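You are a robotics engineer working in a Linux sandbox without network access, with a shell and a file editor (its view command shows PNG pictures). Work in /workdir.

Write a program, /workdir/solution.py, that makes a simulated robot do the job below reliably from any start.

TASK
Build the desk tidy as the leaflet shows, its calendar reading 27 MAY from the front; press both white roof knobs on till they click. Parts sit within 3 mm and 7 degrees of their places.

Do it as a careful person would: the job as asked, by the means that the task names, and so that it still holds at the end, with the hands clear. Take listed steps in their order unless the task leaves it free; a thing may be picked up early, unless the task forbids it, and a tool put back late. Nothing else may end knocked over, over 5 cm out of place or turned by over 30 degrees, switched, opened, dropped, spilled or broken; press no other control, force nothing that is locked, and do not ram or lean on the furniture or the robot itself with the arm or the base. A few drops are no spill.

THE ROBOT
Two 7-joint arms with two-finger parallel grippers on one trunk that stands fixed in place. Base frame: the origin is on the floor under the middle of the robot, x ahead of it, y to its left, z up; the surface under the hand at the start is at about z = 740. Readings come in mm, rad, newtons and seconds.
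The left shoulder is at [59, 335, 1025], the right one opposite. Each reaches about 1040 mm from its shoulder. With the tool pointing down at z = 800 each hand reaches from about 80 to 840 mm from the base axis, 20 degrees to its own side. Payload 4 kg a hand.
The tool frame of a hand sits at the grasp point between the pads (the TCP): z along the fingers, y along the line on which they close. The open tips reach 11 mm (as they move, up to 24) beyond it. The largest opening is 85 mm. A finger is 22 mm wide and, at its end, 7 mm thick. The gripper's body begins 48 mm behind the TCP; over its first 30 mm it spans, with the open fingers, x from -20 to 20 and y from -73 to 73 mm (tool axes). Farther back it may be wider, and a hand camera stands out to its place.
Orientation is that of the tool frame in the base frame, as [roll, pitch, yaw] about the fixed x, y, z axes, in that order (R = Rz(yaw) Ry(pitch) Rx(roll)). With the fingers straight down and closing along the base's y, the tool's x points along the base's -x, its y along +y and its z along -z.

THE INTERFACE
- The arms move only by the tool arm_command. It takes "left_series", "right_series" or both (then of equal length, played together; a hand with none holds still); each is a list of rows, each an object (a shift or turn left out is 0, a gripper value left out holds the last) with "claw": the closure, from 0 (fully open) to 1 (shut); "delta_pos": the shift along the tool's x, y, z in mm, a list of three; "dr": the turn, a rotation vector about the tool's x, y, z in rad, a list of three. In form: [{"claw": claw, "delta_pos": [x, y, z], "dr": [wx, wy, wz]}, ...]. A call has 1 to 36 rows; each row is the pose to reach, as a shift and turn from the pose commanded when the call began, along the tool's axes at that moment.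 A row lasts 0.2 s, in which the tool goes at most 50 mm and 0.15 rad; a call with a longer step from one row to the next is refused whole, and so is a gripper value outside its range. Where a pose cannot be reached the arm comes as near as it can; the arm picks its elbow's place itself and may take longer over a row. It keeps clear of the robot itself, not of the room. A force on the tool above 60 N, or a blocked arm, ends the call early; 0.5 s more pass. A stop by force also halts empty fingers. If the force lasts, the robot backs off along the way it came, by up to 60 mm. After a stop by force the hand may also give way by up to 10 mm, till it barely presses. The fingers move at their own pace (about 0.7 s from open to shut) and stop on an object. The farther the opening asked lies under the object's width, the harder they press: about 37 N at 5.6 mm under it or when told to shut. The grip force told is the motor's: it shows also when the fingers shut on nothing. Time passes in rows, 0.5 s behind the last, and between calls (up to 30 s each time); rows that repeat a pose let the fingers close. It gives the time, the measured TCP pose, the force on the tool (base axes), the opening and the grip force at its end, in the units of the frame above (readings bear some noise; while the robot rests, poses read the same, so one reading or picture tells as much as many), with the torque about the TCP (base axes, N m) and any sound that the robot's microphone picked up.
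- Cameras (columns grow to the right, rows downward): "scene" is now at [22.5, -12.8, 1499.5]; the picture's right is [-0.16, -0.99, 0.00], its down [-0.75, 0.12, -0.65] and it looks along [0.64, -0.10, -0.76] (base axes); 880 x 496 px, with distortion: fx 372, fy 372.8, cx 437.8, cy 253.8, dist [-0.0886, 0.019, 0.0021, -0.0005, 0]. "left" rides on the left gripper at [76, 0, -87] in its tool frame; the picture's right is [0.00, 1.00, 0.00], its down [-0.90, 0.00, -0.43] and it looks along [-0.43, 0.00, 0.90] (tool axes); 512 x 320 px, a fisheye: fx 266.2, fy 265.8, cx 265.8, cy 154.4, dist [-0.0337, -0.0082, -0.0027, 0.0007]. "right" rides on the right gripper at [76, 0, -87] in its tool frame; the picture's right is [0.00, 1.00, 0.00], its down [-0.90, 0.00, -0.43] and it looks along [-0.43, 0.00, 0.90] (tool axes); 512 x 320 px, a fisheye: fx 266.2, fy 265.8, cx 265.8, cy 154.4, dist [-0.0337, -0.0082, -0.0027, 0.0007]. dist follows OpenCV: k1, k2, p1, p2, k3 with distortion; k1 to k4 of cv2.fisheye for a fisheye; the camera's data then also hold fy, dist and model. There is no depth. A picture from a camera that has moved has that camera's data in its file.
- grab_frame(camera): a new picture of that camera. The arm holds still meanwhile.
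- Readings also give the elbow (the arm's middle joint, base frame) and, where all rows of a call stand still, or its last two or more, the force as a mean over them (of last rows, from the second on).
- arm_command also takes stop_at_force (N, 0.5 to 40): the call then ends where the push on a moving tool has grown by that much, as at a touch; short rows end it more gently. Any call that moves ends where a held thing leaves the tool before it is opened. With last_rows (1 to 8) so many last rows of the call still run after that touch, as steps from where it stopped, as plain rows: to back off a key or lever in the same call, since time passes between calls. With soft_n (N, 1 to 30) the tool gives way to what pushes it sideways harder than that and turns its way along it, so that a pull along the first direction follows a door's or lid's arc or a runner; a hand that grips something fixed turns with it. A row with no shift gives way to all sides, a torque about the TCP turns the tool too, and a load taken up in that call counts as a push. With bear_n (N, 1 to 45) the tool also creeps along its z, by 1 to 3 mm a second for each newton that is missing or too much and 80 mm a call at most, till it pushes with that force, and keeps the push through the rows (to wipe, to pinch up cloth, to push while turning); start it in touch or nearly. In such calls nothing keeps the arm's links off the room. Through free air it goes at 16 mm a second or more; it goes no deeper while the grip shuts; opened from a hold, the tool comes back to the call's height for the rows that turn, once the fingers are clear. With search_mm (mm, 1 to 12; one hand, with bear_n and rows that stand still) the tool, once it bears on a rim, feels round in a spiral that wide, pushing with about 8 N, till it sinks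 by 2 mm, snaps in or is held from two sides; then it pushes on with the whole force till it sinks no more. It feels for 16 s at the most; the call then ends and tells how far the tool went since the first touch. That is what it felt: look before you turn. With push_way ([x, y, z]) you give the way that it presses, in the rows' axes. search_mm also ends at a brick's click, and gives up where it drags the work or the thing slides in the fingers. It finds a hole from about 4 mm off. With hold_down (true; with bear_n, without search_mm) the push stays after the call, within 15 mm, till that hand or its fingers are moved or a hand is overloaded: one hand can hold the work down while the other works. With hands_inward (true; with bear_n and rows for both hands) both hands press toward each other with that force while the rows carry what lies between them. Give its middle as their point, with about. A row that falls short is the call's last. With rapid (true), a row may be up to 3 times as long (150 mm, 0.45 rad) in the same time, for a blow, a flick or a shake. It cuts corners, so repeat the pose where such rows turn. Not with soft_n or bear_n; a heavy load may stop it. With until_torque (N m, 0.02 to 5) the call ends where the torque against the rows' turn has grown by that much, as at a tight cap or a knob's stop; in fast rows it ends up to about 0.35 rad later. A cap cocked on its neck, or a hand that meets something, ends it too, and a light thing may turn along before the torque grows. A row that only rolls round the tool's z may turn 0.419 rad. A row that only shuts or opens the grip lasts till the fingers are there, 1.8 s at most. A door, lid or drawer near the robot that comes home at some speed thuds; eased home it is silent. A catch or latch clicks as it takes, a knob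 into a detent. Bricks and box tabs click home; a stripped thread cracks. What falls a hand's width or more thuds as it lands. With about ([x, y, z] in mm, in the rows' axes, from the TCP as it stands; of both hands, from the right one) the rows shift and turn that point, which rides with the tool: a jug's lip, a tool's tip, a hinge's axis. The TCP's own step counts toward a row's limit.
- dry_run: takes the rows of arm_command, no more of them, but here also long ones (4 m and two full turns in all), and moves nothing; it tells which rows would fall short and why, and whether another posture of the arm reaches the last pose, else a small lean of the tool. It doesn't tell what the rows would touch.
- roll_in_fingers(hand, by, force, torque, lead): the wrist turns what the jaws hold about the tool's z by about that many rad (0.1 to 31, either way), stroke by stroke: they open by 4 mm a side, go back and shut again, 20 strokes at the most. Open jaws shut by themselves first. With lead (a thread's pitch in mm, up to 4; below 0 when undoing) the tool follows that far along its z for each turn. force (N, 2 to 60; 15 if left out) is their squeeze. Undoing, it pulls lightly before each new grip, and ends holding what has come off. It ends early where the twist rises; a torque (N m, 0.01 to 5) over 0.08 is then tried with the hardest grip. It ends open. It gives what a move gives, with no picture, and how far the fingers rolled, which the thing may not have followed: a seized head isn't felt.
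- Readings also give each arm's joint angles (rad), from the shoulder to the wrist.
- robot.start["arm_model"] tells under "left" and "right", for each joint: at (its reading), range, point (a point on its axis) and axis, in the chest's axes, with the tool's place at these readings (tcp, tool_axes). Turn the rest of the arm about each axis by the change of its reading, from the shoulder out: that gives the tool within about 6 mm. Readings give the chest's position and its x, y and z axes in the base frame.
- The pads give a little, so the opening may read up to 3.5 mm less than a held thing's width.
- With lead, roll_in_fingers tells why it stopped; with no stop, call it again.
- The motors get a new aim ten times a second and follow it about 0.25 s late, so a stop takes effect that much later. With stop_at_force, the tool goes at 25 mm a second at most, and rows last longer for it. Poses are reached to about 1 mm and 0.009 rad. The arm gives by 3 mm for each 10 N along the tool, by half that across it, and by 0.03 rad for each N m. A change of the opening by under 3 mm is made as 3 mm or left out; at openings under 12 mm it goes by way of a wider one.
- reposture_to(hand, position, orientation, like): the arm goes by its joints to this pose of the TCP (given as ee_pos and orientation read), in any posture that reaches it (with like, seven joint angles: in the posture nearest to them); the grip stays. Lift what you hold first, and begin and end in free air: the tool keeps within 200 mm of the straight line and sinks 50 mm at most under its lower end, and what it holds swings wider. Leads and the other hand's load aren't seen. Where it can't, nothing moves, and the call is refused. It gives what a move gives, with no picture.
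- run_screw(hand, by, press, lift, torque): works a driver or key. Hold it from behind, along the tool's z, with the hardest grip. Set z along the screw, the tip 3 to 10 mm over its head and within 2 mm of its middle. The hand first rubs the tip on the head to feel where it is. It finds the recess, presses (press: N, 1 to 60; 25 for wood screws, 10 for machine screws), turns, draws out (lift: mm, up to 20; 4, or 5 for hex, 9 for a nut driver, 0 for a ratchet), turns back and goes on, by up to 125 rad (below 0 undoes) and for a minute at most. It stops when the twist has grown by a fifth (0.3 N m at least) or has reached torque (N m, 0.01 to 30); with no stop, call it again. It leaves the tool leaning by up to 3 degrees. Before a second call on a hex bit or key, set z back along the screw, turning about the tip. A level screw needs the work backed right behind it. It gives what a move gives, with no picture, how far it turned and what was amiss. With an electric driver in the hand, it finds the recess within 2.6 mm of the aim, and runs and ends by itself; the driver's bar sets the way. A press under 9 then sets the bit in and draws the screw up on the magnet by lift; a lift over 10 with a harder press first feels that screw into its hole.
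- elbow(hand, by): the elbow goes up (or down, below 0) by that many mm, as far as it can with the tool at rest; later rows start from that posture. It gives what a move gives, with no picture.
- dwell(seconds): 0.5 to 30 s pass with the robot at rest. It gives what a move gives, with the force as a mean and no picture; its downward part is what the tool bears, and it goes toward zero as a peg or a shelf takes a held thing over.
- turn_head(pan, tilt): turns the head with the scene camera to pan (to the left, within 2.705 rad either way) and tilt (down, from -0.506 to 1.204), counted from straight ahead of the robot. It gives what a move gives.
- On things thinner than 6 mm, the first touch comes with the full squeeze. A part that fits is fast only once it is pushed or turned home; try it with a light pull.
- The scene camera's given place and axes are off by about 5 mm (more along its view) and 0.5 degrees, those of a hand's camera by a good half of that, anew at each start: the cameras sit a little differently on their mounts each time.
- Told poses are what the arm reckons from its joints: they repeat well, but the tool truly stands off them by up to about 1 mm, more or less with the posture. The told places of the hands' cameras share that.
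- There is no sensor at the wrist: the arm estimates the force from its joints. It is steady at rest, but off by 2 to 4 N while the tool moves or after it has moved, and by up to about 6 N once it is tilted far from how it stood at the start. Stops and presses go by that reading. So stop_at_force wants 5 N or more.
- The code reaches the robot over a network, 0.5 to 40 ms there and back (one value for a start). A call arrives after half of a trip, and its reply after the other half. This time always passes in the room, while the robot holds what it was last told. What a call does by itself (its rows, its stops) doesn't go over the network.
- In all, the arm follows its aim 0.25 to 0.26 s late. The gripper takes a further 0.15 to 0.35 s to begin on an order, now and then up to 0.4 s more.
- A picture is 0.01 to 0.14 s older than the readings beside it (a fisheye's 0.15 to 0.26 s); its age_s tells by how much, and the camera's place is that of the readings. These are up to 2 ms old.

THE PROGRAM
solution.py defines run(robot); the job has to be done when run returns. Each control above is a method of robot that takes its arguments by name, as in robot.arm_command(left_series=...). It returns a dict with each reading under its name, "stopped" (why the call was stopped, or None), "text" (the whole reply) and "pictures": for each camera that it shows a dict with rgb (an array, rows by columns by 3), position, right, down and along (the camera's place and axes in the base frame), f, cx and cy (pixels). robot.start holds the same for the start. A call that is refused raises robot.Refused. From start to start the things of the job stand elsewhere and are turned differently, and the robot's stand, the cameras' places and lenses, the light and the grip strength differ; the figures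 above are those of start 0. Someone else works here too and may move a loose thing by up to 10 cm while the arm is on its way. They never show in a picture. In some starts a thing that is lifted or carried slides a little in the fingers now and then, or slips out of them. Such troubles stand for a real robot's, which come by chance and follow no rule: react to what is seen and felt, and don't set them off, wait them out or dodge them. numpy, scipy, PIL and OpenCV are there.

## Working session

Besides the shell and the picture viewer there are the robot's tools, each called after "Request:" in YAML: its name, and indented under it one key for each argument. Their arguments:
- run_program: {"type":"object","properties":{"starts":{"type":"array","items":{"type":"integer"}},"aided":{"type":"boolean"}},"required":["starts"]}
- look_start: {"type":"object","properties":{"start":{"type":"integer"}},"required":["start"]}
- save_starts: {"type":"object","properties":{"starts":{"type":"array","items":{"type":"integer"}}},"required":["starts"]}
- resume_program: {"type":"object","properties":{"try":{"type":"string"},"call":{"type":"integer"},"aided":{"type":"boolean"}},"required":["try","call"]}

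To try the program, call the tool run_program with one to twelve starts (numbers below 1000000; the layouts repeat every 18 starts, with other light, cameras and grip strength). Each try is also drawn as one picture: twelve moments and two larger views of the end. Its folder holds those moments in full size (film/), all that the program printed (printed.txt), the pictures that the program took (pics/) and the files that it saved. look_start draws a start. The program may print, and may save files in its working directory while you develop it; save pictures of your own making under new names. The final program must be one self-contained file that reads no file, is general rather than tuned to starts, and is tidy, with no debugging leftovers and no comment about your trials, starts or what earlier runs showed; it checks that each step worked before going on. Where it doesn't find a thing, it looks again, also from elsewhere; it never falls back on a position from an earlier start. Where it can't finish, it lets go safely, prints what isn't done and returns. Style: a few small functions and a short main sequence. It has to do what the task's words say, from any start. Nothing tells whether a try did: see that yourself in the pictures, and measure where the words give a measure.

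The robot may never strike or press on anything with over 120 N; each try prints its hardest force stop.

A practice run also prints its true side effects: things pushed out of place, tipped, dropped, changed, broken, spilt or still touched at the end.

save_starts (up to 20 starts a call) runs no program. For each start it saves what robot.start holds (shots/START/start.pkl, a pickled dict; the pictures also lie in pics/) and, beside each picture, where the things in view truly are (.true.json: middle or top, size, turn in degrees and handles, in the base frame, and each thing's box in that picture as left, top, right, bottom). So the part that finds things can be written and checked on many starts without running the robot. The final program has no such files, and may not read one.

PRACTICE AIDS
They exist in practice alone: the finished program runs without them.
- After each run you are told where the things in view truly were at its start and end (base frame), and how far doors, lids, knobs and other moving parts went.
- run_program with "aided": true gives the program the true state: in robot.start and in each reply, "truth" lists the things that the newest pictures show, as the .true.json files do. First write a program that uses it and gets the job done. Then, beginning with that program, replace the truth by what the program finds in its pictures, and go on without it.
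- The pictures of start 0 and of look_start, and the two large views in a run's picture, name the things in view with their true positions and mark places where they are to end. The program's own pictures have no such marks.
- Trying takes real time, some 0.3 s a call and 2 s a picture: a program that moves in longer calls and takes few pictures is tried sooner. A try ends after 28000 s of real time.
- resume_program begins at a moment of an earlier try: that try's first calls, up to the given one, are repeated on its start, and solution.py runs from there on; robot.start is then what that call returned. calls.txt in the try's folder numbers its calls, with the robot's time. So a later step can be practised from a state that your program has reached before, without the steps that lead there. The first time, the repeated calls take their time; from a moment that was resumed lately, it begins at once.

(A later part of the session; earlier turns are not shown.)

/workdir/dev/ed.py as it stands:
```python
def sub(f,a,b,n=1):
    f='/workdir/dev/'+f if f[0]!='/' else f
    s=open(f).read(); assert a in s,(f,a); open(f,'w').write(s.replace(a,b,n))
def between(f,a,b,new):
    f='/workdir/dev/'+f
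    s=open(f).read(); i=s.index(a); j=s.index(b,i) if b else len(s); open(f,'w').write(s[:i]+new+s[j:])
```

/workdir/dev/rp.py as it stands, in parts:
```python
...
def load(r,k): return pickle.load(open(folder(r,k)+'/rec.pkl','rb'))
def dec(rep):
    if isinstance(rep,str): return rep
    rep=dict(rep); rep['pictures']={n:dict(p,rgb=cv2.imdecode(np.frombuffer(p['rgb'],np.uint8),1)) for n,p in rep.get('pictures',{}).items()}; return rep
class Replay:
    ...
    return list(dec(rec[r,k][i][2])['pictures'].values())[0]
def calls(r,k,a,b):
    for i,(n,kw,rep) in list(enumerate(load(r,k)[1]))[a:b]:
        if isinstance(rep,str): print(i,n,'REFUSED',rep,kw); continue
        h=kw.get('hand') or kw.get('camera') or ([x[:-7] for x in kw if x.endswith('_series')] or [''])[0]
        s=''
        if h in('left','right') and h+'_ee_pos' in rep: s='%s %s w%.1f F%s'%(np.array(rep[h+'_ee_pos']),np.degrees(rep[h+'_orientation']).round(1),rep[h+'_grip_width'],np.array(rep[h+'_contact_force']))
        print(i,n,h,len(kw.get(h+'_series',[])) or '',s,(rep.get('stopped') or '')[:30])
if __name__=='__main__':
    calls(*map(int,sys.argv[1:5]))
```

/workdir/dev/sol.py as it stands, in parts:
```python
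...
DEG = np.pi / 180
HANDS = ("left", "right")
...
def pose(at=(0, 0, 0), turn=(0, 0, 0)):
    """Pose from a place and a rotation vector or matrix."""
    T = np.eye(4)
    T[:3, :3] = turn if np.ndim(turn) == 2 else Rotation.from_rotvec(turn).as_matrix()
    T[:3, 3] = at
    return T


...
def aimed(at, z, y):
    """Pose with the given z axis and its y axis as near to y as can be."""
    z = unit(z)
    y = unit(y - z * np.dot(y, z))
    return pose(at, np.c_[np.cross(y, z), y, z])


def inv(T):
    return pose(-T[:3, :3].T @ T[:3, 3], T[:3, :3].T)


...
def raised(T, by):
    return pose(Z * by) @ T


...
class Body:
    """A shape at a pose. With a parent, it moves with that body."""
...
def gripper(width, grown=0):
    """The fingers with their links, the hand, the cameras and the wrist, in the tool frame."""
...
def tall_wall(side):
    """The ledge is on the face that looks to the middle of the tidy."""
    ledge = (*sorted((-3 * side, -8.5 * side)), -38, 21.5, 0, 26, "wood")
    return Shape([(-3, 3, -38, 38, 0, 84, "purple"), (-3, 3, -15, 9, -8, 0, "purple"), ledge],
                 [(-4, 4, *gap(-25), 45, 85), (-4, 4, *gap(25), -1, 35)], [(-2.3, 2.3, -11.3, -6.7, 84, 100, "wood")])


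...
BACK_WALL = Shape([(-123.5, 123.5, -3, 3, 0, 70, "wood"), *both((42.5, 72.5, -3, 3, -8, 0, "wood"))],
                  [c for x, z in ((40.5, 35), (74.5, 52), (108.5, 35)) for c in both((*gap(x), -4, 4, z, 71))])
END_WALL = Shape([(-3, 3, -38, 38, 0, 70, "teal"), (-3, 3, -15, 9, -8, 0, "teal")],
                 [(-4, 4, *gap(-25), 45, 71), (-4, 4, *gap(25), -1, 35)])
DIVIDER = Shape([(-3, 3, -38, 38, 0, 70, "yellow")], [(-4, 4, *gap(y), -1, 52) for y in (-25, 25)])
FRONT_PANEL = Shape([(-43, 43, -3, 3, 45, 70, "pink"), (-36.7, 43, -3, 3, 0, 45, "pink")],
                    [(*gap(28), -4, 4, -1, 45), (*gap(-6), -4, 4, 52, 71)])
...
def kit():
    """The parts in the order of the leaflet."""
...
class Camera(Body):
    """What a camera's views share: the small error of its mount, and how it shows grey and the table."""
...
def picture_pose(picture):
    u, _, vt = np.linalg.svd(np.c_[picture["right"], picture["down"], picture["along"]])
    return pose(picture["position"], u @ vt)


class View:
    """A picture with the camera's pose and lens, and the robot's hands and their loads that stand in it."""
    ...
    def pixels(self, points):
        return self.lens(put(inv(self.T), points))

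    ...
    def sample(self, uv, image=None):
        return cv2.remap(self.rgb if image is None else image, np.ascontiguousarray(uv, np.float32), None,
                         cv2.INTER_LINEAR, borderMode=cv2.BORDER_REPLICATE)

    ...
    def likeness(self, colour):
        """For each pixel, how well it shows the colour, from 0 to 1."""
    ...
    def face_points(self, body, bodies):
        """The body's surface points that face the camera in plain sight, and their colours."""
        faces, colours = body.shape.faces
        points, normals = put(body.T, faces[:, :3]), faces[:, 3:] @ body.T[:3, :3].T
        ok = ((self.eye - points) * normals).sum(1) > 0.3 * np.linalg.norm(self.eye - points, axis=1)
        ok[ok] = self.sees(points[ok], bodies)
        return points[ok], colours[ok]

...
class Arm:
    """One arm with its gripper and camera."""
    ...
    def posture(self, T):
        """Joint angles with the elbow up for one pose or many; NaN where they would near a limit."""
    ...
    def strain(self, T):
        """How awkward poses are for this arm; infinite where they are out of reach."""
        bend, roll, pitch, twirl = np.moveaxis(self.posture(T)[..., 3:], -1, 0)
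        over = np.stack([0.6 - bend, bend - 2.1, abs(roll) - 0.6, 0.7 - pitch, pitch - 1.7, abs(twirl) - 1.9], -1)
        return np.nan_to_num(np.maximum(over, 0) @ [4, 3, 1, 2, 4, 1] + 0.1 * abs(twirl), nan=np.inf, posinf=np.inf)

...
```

```bash
cd /workdir/runs && for k in 1 6 7 8; do echo "--- $k"; grep "lower\|held\|SITS\|BAD" 013_start$k/log.txt | sed 's/stopped in row \([0-9]*\).*/STOP/; s/  */ /g' | awk '/held/{gsub(/[\[\]]/," "); printf "held %s %s h%s (%s %s %s) | ", $3,$4,$7,$8,$9,$13; next} /lower/{printf "L%s %s | ", $3,$4; next} {gsub(/[\[\]]/," "); $1=""; print}' | cut -c1-330; done; grep "settle" 013_start[1678]/log.txt | grep "end wall\|back wall\|front" | cut -c10-80 | awk '!s[$1$3$4$5]++ || /back|front/' | head -40
```

```text
--- 1
held 0.78 0.77 h0.89 (-0.5 0.37 -0.24) | L(0,0) 0.22 |  SITS back wall 0.83 0.17 0.02 -0.08 0.02 -0.09 -0.15
 SITS back wall 0.93 0.57 0.07 -0.25 0.06 -0.44 -0.19
held 0.62 0.75 h0.85 (-0.88 -0.34 0.51) | L(0,0) 1.12 |  SITS left tall wall 0.85 0.06 -0.01 0.14 -0.23 0.05 -0.32
held 0.81 0.8 h0.84 (-0.14 -0.25 0.15) | L(0,0) 1.43 |  SITS right tall wall 0.77 0.14 0.16 0.32 -0.13 -0.17 0.08
--- 6
held 0.49 0.53 h0.95 (-4.19 2.18 0.07) | held 0.91 0.49 h0.94 (0.05 0.42 0.11) | L(0,0) 6.53 | L(0.80,0.00) -0.48 |  SITS back wall 0.88 0.05 0.16 -0.07 0.19 -0.03 -0.05
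 SITS back wall 0.92 -0.27 0.12 -0.05 0.04 0.18 0.06
held 0.76 0.7 h0.86 (0.79 -0.24 0.01) | L(0,0) 1.01 |  SITS left tall wall 0.82 -0.02 -0.02 0.01 0.13 0.07 -0.04
held 0.81 0.63 h0.76 (-0.28 0.35 -0.1) | L(0,0) 0.35 |  SITS right tall wall 0.84 0.1 0.21 0.06 0.12 -0.18 -0.35
held 0.7 0.7 h0.10 (-0.14 1.1 -0.18) | L(0,0) 0.03 |  SITS left end wall 0.76 -0.79 -0.05 -0.18 0.24 0.62 -0.42
held 0.82 0.69 h0.10 (-0.11 1.2 -0.28) | L(0,0) 0.81 |  SITS right end wall 0.78 0.42 0.18 0.03 0.31 -0.25 -0.28
held 0.93 0.54 h0.96 (-0.25 0.13 -0.61) | L(0,0) 0.39 |  SITS left front panel 0.79 -0.3 -0.5 -0.63 -0.16 0.27 0.52
held 0.88 0.53 h0.97 (0.12 1.74 -0.) | L(0,0) 0.57 |  SITS right front panel 0.82 0.07 -0.16 -0.77 -0.29 0.2 0.25
held 0.83 0.55 h0.85 (1.01 -0.18 0.51) | L(0,0) 0.60 |  SITS left divider 0.73 0.8 0.82 -0.22 0.1 -0.55 -0.05
held 0.9 0.47 h0.79 (0.11 0.7 0.17) | L(0,0) 0.66 |  SITS right divider 0.71 0.04 0.02 0.12 0.03 0.11 -0.26
held 0.63 0.52 h-0.39 (0.14 0.09 ) | held 0.78 0.88 h0.79 (0.21 0.73 -0.29) | L(0,0) 0.97 |  SITS drawer 0.92 -0.06 0.51 -0.25 0.14 0.74 0.
--- 7
held 0.65 0.57 h0.96 (1.53 5.59 0.2) | held 0.86 0.8 h0.97 (-0.12 0.02 -0.05) | L(0,0) -0.24 |  SITS back wall 0.83 -0.07 -0.02 -0.13 -0.12 0.04 -0.
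 SITS back wall 0.91 -0.23 0.25 -0.03 0.14 0.14 0.12
held 0.62 0.44 h0.82 (-0.9 -0.58 0.27) | L(0,0) 1.11 |  SITS left tall wall 0.79 0.34 0.07 0.02 -0.15 -0.08 0.12
held 0.8 0.63 h0.89 (0.57 0.95 0.16) | L(0,0) 1.40 |  SITS right tall wall 0.87 0.16 0.43 0.19 0.25 -0.17 0.14
--- 8
held 0.8 0.64 h0.93 (0.88 0.78 0.81) | L(0,0) -0.12 |  SITS back wall 0.80 0.02 0.04 -0.01 -0.01 0.07 -0.03
 SITS back wall 0.86 0.05 0.46 -0.41 0.32 -0.01 0.06
held 0.62 0.75 h0.82 (-1.63 -1.8 -0.59) | held 0.57 0.75 h0.81 (0.06 0.3 0.25) | L(0,0) 1.49 |  SITS left tall wall 0.73 0. -0.07 0.09 -0.47 0.09 -0.41
held 0.74 0.81 h0.80 (-0.42 -1.03 -0.41) | L(0,0) 1.39 |  SITS right tall wall 0.82 0.17 0.39 -0.1 0.1 -0.08 0.34
held 0.71 0.84 h0.22 (-1.35 0.12 -0.34) | L(0,0) 0.66 |  SITS left end wall 0.75 -0.18 0.16 -0.15 0.08 0.18 -0.13
held 0.72 0.8 h0.12 (0.48 0.02 -0.18) | L(0,0) 1.11 |  SITS right end wall 0.84 0.18 0.11 -0.3 -0.17 0.14 0.05
held 0.69 0.74 h0.94 (0.14 0.3 -0.27) | L(0,0) 0.69 |  SITS left front panel 0.71 -0.57 -0.33 -1.29 -0.15 -0.22 -0.11
held 0.85 0.69 h0.79 (0.47 -0.47 -0.16) | L(0,0) 1.00 |  SITS right front panel 0.65 0.89 0.39 -0.29 0.18 0.03 0.06
held 0.75 0.68 h0.82 (-0.44 -0. -0.11) | L(0,0) 0.67 |  SITS left divider 0.74 0.01 0.28 -0.35 -0.54 0.26 -0.21
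held 0.76 0.62 h0.74 (0.83 0.46 -0.01) | L(0,0) 0.37 |  SITS right divider 0.74 -0.02 0.32 -0.65 -0.33 0.01 0.03
held reposture_to stopped hthe (held thing the) | held reposture_to stopped hthe (held thing the) | 
1/log.txt:41@115 settle back wall 0.88 0.98 1
1/log.txt:44@119 settle back wall 0.87 0.98 1
1/log.txt:169@291 settle left end wall 0.85 0.20 1
1/log.txt:221@365 settle left end wall 0.01 0.00 1
1/log.txt:227@369 settle left end wall 0.00 0.00 1
6/log.txt:41@107 settle back wall 0.65 0.93 1
6/log.txt:45@125 settle back wall 0.42 0.90 1
6/log.txt:52@140 settle back wall 0.67 0.94 1
6/log.txt:56@154 settle back wall 0.55 0.94 1
6/log.txt:197@362 settle left end wall 0.89 0.29 1
6/log.txt:200@366 settle left end wall 0.85 0.29 1
6/log.txt:237@419 settle right end wall 0.55 0.65 1
6/log.txt:240@425 settle right end wall 0.60 0.63 1
6/log.txt:277@476 settle left front panel 0.83 0.83 1
6/log.txt:280@481 settle left front panel 0.71 0.83 1
6/log.txt:315@534 settle right front panel 0.82 0.73 1
6/log.txt:318@538 settle right front panel 0.79 0.72 1
7/log.txt:41@120 settle back wall 0.79 0.97 1
7/log.txt:44@125 settle back wall 0.79 0.97 1
7/log.txt:177@314 settle left end wall 0.86 0.16 1
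7/log.txt:189@330 settle left end wall 0.14 0.13 1
7/log.txt:195@335 settle left end wall 0.04 0.00 1
7/log.txt:239@394 settle left end wall 0.12 0.00 1
7/log.txt:245@400 settle left end wall 0.01 0.00 1
7/log.txt:254@411 settle left end wall 0.11 0.06 1
7/log.txt:260@416 settle left end wall 0.10 0.00 1
8/log.txt:59@156 settle back wall 0.79 0.96 1
8/log.txt:63@167 settle back wall 0.77 0.96 1
8/log.txt:200@362 settle left end wall 0.80 0.26 1
8/log.txt:203@368 settle left end wall 0.80 0.26 1
8/log.txt:240@418 settle right end wall 0.86 0.59 1
8/log.txt:243@423 settle right end wall 0.86 0.58 1
8/log.txt:280@477 settle left front panel 0.88 0.79 1
8/log.txt:283@483 settle left front panel 0.73 0.79 1
8/log.txt:318@535 settle right front panel 0.60 0.74 1
8/log.txt:321@540 settle right front panel 0.29 0.74 1
8/log.txt:327@547 settle right front panel 0.83 0.78 1
8/log.txt:330@551 settle right front panel 0.84 0.78 1
```

```bash
cd /workdir/dev && ls -ld --time-style=full-iso ../runs/013_*/solution.py ../runs/013_*/log.txt | awk '{print $7,$9}' | cut -c1-8,19-; python3 - <<'EOF'
from ed import *
sub('rp.py',"def calls(r,k,a,b):","def calls(r,k,a,b,thing='zzz'):")
sub('rp.py',"(rep.get('stopped') or '')[:30])","(rep.get('stopped') or '')[:14],*[(t['centre'],t['yaw'],t.get('tilt')) for t in rep.get('truth',[]) if thing in t['name']],rep.get('time_s',''))")
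sub('rp.py',"calls(*map(int,sys.argv[1:5]))","calls(*map(int,sys.argv[1:5]),*sys.argv[5:])")
EOF
python3 rp.py 13 0 45 50 back; python3 rp.py 12 0 45 50 back; python3 rp.py 11 0 29 34 back;  python3 rp.py 13 8 450 458 drawer; python3 rp.py 13 8 506 512 drawer
```

```text
21:24:30 ../runs/013_start0/log.txt
21:18:08 ../runs/013_start0/solution.py
21:28:44 ../runs/013_start1/log.txt
21:17:16 ../runs/013_start1/solution.py
21:46:04 ../runs/013_start5/log.txt
21:17:11 ../runs/013_start5/solution.py
21:44:13 ../runs/013_start6/log.txt
21:18:02 ../runs/013_start6/solution.py
21:29:49 ../runs/013_start7/log.txt
21:17:05 ../runs/013_start7/solution.py
21:39:58 ../runs/013_start8/log.txt
21:17:12 ../runs/013_start8/solution.py
45 arm_command right 8 [784.3 -56.9 832.4] [-176.2   40.2  -85.9] w23.2 F[ 1.9 -1.   1. ]  ([788.0, -48.0, 783.0], -88.0, 0) 116.1
46 arm_command right 1 [784.2 -56.9 832.1] [-176.3   40.2  -85.9] w6.0 F[ 2.1 -0.8  0.9]  ([786.0, -48.0, 784.0], -88.0, 3) 117.4
47 arm_command right 2 [784.  -56.8 844.4] [-176.2   40.1  -85.8] w6.0 F[ 2.  -0.1 -1.3]  ([786.0, -48.0, 796.0], -88.0, 3) 118.3
48 arm_command right 2 [783.9 -56.8 867.4] [-176.2   40.1  -85.8] w0.0 F[ 0.6  0.  -0.7] stopped in row ([743.0, -49.0, 756.0], -87.0, 90) 119.5
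49 arm_command right 1 [783.9 -56.8 867.1] [-176.2   40.1  -85.9] w85.2 F[ 0.5  0.  -0.6]  ([743.0, -49.0, 756.0], -87.0, 90) 121.0
45 arm_command right 8 [783.7 -57.  831.2] [-175.6   39.9  -85.5] w23.2 F[ 1.4 -0.4  1.7]  ([788.0, -48.0, 783.0], -88.0, 0) 116.8
46 arm_command right 1 [783.7 -57.  831.3] [-175.7   39.9  -85.6] w6.0 F[ 1.1 -0.3  2. ]  ([786.0, -48.0, 784.0], -88.0, 3) 118.1
47 arm_command right 2 [783.7 -56.9 843.7] [-175.6   39.8  -85.5] w6.0 F[ 0.9 -0.5 -1.1]  ([786.0, -48.0, 796.0], -88.0, 3) 119.0
48 arm_command right 2 [783.3 -56.7 866.9] [-175.6   39.9  -85.5] w0.0 F[ 1.8 -1.8  1.6] stopped in row ([788.0, -48.0, 783.0], -89.0, 0) 120.2
49 arm_command right 1 [783.4 -56.7 867.2] [-175.6   39.9  -85.5] w85.2 F[ 1.8 -1.7  1.4]  ([788.0, -48.0, 783.0], -89.0, 0) 121.8
29 arm_command right 8 [784.  -56.8 831.2] [-176.5   40.2  -85.8] w23.2 F[ 0.8 -0.5  2.7]  ([788.0, -48.0, 783.0], -88.0, 0) 71.2
30 arm_command right 1 [784.1 -56.7 832.2] [-176.5   40.2  -85.8] w6.0 F[ 1.3 -0.4  2.5]  ([786.0, -48.0, 784.0], -88.0, 3) 72.5
31 arm_command right 3 [783.5 -57.  843.9] [-176.5   40.1  -85.8] w6.0 F[ 1.1 -0.4 -0.5]  ([786.0, -48.0, 795.0], -88.0, 3) 73.7
32 arm_command right 2 [783.9 -56.8 866.9] [-176.4   40.2  -85.8] w6.0 F[ 1.4 -0.4 -0.9]  ([786.0, -48.0, 818.0], -88.0, 3) 74.7
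33 reposture_to right  [ 755.9  -67.6 1009.6] [-176.5   40.2  -85.8] w6.0 F[2.5 0.1 1.5]  ([758.0, -58.0, 958.0], -88.0, 3) 77.3
450 arm_command right 5 [ 617.8 -227.8  790.1] [179.8   0.1  24.8] w20.3 F[ 1.8  0.6 -0.5]  ([627.0, -247.0, 758.0], -155.0, 0) 720.2
451 arm_command right 1 [ 617.8 -227.8  790.2] [179.8   0.1  24.8] w3.9 F[ 1.9  0.8 -0.4]  ([627.0, -247.0, 759.0], -155.0, 1) 721.6
452 arm_command right 3 [ 617.7 -228.   802.5] [179.8   0.1  24.8] w3.9 F[ 2.8  0.  -1.9]  ([627.0, -247.0, 771.0], -155.0, 1) 722.7
453 arm_command right 2 [ 617.7 -227.4  840.1] [179.8   0.1  24.8] w3.9 F[ 0.9  1.4 -3.5]  ([627.0, -246.0, 808.0], -155.0, 1) 723.6
454 reposture_to right  [ 618.4 -228.2  859.8] [179.8   0.1  24.8] w3.9 F[-1.   1.  -1.7]  ([627.0, -247.0, 828.0], -155.0, 1) 724.5
455 reposture_to right  [517.8 -46.5 885.3] [-179.8    3.8   58.1] w0.0 F[-1.8  4.9 -1.1] stopped (right ([548.0, -14.0, 757.0], 163.0, 176) 726.3
456 arm_command right 1 [517.6 -44.7 886.2] [-179.7    3.6   58.4] w84.6 F[ 1.6  1.4 -0.8]  ([552.0, -12.0, 752.0], 162.0, 180) 728.8
457 reposture_to right  [556.9 -56.9 860.2] [-180.     7.5   20. ] w84.6 F[ 0.6  0.5 -0.8]  ([552.0, -12.0, 752.0], 162.0, 180) 731.2
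506 arm_command right 9 [555.3  -5.5 767.9] [179.7  19.9 -21.1] w84.2 F[-0.5  1.9  1.1]  ([553.0, -5.0, 752.0], 159.0, 180) 784.7
507 arm_command right 1 [555.3  -5.7 768.7] [179.7  19.9 -21.1] w68.2 F[0.2 1.9 0.9]  ([553.0, -5.0, 752.0], 159.0, 180) 786.4
508 arm_command right 2 [555.   -5.4 780.9] [179.7  19.9 -21.1] w68.2 F[ 0.   1.3 -2.2]  ([553.0, -5.0, 765.0], 159.0, 180) 787.3
509 arm_command right 6 [555.1  -6.  894.9] [179.7  19.8 -21.1] w68.2 F[ 1.6  0.3 -1.2]  ([554.0, -5.0, 879.0], 159.0, 180) 789.0
510 reposture_to right  [559.1  -3.6 949.4] [179.9  20.  -21.1] w47.2 F[ 0.2 -0.5 -1. ] stopped (right ([516.0, -84.0, 762.0], 155.0, 7) 791.5
511 reposture_to right  [ 209.7 -410.  1050.2] [179.9   0.1  -0.3] w0.0 F[ 2.4 -0.1  0.5]  ([516.0, -84.0, 762.0], 155.0, 7) 796.2
```

```bash
cd /workdir/dev && cat > slides.py <<'EOF'
from rp import *
from scipy.spatial.transform import Rotation
import sys
for f in sorted(glob.glob('/workdir/runs/%03d_start*'%int(sys.argv[1]))):
    k=int(f.split('start')[1]); st,rec=load(int(sys.argv[1]),k); out=[]
    for h in ('left','right'):
        ref=None
        for i,(n,kw,rep) in enumerate(rec):
            if isinstance(rep,str) or h+'_ee_pos' not in rep or 'truth' not in rep: continue
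            w=rep[h+'_grip_width']; p=np.array(rep[h+'_ee_pos']); Rm=Rotation.from_euler('xyz',rep[h+'_orientation']).as_matrix()
            hold=rep[h+'_grasp_force']>10 and w>1
            near=sorted(rep['truth'],key=lambda t:np.linalg.norm(t['centre']-p))
            if hold and ref is None and near and np.linalg.norm(near[0]['centre']-p)<80: ref=[near[0]['name'],(near[0]['centre']-p)@Rm,rep['time_s'],p,i]
            elif ref and not hold:
                if 'left the tool' in (rep['stopped'] or ''): out.append((i,'%s OUT +%.1fs at %s'%(ref[0],rep['time_s']-ref[2],(p-ref[3]).round())))
                ref=None
            elif ref:
                t=[t for t in near if t['name']==ref[0]]
                if t:
                    d=(t[0]['centre']-p)@Rm
                    if 2.6<np.linalg.norm(d-ref[1])<40: out.append((i,'%s slid %s +%.1fs at %s'%(ref[0],(d-ref[1]).round(),rep['time_s']-ref[2],(p-ref[3]).round()))); ref[1]=d
    print('start',k); [print('  ',*o) for o in sorted(out)]
EOF
python3 slides.py 13; python3 slides.py 11
```

```text
start 0
   48 tidy back wall OUT +2.1s at [-0.  0. 35.]
start 1
start 5
   111 tall inner wall slid [-0.  0.  6.] +9.0s at [-215. -166.  115.]
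start 6
start 7
   50 tidy back wall slid [-1. -1.  5.] +10.1s at [-209.   23.   76.]
start 8
   455 little drawer OUT +4.7s at [-100.  181.   95.]
   510 little drawer OUT +5.1s at [  4.   2. 181.]
start 0
   33 tidy back wall slid [ 2. -0.  3.] +4.8s at [-28. -11. 177.]
start 1
start 5
```

```bash
cd /workdir/dev && cat > hues.py <<'EOF'
from rp import *
import sol
from sol import *
# colour statistics from truth poses of racked parts and others in hand pictures
K={p.name:p for p in kit()}
NM={'end wall':END_WALL,'pen divider':DIVIDER,'front panel':FRONT_PANEL,'tidy back wall':BACK_WALL}
for k in (1,5,6,7,8):
    st,rec=load(13,k); cams={h:Camera() for h in HANDS}; out={}
    for i,(n,kw,rep) in enumerate(rec[:300]):
        if n=='grab_frame' and kw['camera']!='scene' and i%1==0:
            p=dec(rep)['pictures'][kw['camera']]; v=View(p,picture_pose(p),cams[kw['camera']],[Body(gripper(85,1),picture_pose(p)@inv(aimed([76.3,0,-86.1],[-.4305,0,.9026],np.array([-.9026,0,-.4305]))))])
            B=[Body(NM.get(t['name'],tall_wall(1)),pose(t['centre'],Z*t['yaw']*DEG)@pose(-NM.get(t['name'],tall_wall(1)).middle)) for t in rep['truth'] if t['name'] in NM or 'tall' in t['name']]
            for b in B:
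                if b.shape is END_WALL and np.linalg.norm(b.middle-v.eye)<330:
                    P,c=v.face_points(b,B)
                    if len(P)>50:
                        rgb=np.median(v.sample(v.pixels(P)[None])[0],0); lg=np.log(rgb+4); out.setdefault(kw['camera'],[]).append(np.r_[rgb,lg[[0,2]]-lg[1]-v.camera.grey,np.median(v.sample(v.pixels(P)[None],v.likeness('teal')))])
    for h,o in out.items():
        o=np.array(o); o=o[np.argsort(o[:,3])]; print(k,h,len(o),cams[h].grey,*o[[0,len(o)//2,-1]])
EOF
python3 hues.py
```

```text
1 right 1 [-0.   -0.01] [30.68 70.91 62.7  -0.77 -0.11  0.56] [30.68 70.91 62.7  -0.77 -0.11  0.56] [30.68 70.91 62.7  -0.77 -0.11  0.56]
1 left 23 [ 0.02 -0.04] [22.94 63.08 59.83 -0.93 -0.01  0.17] [32.18 76.4  67.5  -0.82 -0.08  0.56] [28.81 56.84 47.75 -0.64 -0.12  0.96]
5 left 18 [ 0.03 -0.07] [28.52 74.07 67.56 -0.9  -0.02  0.23] [24.45 56.99 46.06 -0.79 -0.13  0.8 ] [24.51 47.17 35.65 -0.61 -0.18  0.92]
5 right 2 [ 0.01 -0.04] [32.25 75.94 73.33 -0.8   0.01  0.18] [30.92 68.74 65.02 -0.74 -0.01  0.28] [30.92 68.74 65.02 -0.74 -0.01  0.28]
6 left 16 [-0.02  0.03] [32.29 86.91 85.28 -0.9  -0.05  0.3 ] [31.23 71.86 66.82 -0.75 -0.1   0.81] [35.19 63.77 64.23 -0.53 -0.03  0.51]
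6 right 2 [0. 0.] [23.29 56.61 59.09 -0.8   0.04  0.09] [27.31 58.5  63.89 -0.7   0.08  0.09] [27.31 58.5  63.89 -0.7   0.08  0.09]
7 left 28 [ 0.01 -0.01] [23.97 64.12 63.86 -0.9   0.01  0.13] [30.02 74.23 74.46 -0.84  0.02  0.15] [22.84 45.52 34.66 -0.62 -0.23  0.62]
8 left 19 [ 0.07 -0.04] [30.86 77.67 71.01 -0.92 -0.05  0.3 ] [26.63 58.5  51.72 -0.78 -0.07  0.62] [40.2  65.94 59.7  -0.53 -0.05  0.73]
8 right 2 [ 0.05 -0.04] [29.82 66.21 65.88 -0.78  0.03  0.12] [27.27 56.22 54.31 -0.71  0.01  0.22] [27.27 56.22 54.31 -0.71  0.01  0.22]
```

```bash
cd /workdir/dev && python3 - <<'EOF'
from rp import *
st,rec=load(13,5)
for j in st['arm_model']['right']['joints'] if 'joints' in st['arm_model']['right'] else [st['arm_model']['right']]: print(j if 'range' not in j else j['range'])
import sol
from sol import *
R=Replay(13,5,0); a=Arm(R,'right')
p=[p for p in kit() if p.name=='blue bar'][0]
T0=pose([890,-268,746],Z*-122*DEG)
for g in p.grips:
    T=T0@g.T
    if a.strain(T)<np.inf: print(round(g.width),np.degrees(np.arccos(-T[2,2])).round(),*[a.posture(raised(T,h))[3:6] for h in (0,35,60,80)])
EOF
```

```text
[[-3.05433, 3.05433], [-2.19911, 2.19911], [-3.05433, 3.05433], [0.03491, 2.53073], [-3.05433, 3.05433], [-2.04204, 2.04204], [-3.05433, 3.05433]]
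12 90.0 [ 0.3   1.42 -1.34] [ 0.48  1.41 -1.35] [ 0.57  1.4  -1.35] [ 0.62  1.4  -1.35]
12 90.0 [ 0.3   1.42 -1.34] [ 0.48  1.41 -1.35] [ 0.57  1.4  -1.35] [ 0.62  1.4  -1.35]
12 90.0 [ 0.93  1.06 -1.25] [ 1.02  1.06 -1.25] [ 1.07  1.06 -1.25] [ 1.1   1.06 -1.24]
12 90.0 [ 0.93  1.06 -1.25] [ 1.02  1.06 -1.25] [ 1.07  1.06 -1.25] [ 1.1   1.06 -1.24]
12 90.0 [ 1.23  0.64 -1.27] [ 1.3   0.64 -1.26] [ 1.35  0.65 -1.25] [ 1.38  0.65 -1.24]
12 90.0 [ 1.23  0.64 -1.27] [ 1.3   0.64 -1.26] [ 1.35  0.65 -1.25] [ 1.38  0.65 -1.24]
12 90.0 [ 1.23  0.64 -1.27] [ 1.3   0.64 -1.26] [ 1.35  0.65 -1.25] [ 1.38  0.65 -1.24]
12 90.0 [ 1.23  0.64 -1.27] [ 1.3   0.64 -1.26] [ 1.35  0.65 -1.25] [ 1.38  0.65 -1.24]
12 90.0 [ 0.93  1.06 -1.25] [ 1.02  1.06 -1.25] [ 1.07  1.06 -1.25] [ 1.1   1.06 -1.24]
12 90.0 [ 0.93  1.06 -1.25] [ 1.02  1.06 -1.25] [ 1.07  1.06 -1.25] [ 1.1   1.06 -1.24]
12 90.0 [ 0.3   1.42 -1.34] [ 0.48  1.41 -1.35] [ 0.57  1.4  -1.35] [ 0.62  1.4  -1.35]
12 90.0 [ 0.3   1.42 -1.34] [ 0.48  1.41 -1.35] [ 0.57  1.4  -1.35] [ 0.62  1.4  -1.35]
72 35.0 [ 0.71 -0.61  0.79] [ 0.7  -0.58  0.84] [ 0.69 -0.56  0.87] [ 0.68 -0.55  0.9 ]
72 35.0 [ 0.71 -0.61  0.79] [ 0.7  -0.58  0.84] [ 0.69 -0.56  0.87] [ 0.68 -0.55  0.9 ]
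72 55.0 [ 1.02 -1.44  0.69] [ 1.04 -1.39  0.7 ] [ 1.05 -1.35  0.71] [ 1.06 -1.32  0.71]
72 55.0 [ 1.02 -1.44  0.69] [ 1.04 -1.39  0.7 ] [ 1.05 -1.35  0.71] [ 1.06 -1.32  0.71]
12 55.0 [0.49 1.07 1.09] [0.53 1.06 1.1 ] [0.54 1.04 1.11] [0.55 1.03 1.13]
12 55.0 [0.49 1.07 1.09] [0.53 1.06 1.1 ] [0.54 1.04 1.11] [0.55 1.03 1.13]
72 35.0 [ 0.73 -0.62  0.78] [ 0.73 -0.6   0.82] [ 0.72 -0.57  0.86] [ 0.71 -0.56  0.89]
72 35.0 [ 0.73 -0.62  0.78] [ 0.73 -0.6   0.82] [ 0.72 -0.57  0.86] [ 0.71 -0.56  0.89]
72 55.0 [ 1.03 -1.45  0.69] [ 1.05 -1.41  0.7 ] [ 1.06 -1.37  0.7 ] [ 1.06 -1.33  0.71]
72 55.0 [ 1.03 -1.45  0.69] [ 1.05 -1.41  0.7 ] [ 1.06 -1.37  0.7 ] [ 1.06 -1.33  0.71]
72 70.0 [ 1.06  1.29 -0.9 ] [ 1.11  1.31 -0.9 ] [ 1.13  1.33 -0.89] [ 1.15  1.35 -0.88]
72 70.0 [ 1.06  1.29 -0.9 ] [ 1.11  1.31 -0.9 ] [ 1.13  1.33 -0.89] [ 1.15  1.35 -0.88]
72 90.0 [ 0.89  1.05 -1.23] [ 0.98  1.05 -1.23] [ 1.03  1.05 -1.22] [ 1.06  1.05 -1.22]
72 90.0 [ 0.89  1.05 -1.23] [ 0.98  1.05 -1.23] [ 1.03  1.05 -1.22] [ 1.06  1.05 -1.22]
12 90.0 [ 0.92  1.05 -1.24] [ 1.    1.05 -1.24] [ 1.05  1.05 -1.24] [ 1.09  1.06 -1.23]
12 90.0 [ 0.92  1.05 -1.24] [ 1.    1.05 -1.24] [ 1.05  1.05 -1.24] [ 1.09  1.06 -1.23]
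12 90.0 [ 1.28  0.49 -1.28] [ 1.35  0.49 -1.27] [ 1.4   0.5  -1.26] [ 1.43  0.5  -1.24]
12 90.0 [ 1.28  0.49 -1.28] [ 1.35  0.49 -1.27] [ 1.4   0.5  -1.26] [ 1.43  0.5  -1.24]
12 90.0 [ 1.37  0.05 -1.31] [ 1.44  0.05 -1.3 ] [ 1.49  0.05 -1.29] [ 1.52  0.05 -1.27]
12 90.0 [ 1.37  0.05 -1.31] [ 1.44  0.05 -1.3 ] [ 1.49  0.05 -1.29] [ 1.52  0.05 -1.27]
12 90.0 [ 1.27 -0.54 -1.27] [ 1.34 -0.54 -1.26] [ 1.38 -0.54 -1.25] [ 1.42 -0.54 -1.24]
12 90.0 [ 1.27 -0.54 -1.27] [ 1.34 -0.54 -1.26] [ 1.38 -0.54 -1.25] [ 1.42 -0.54 -1.24]
```

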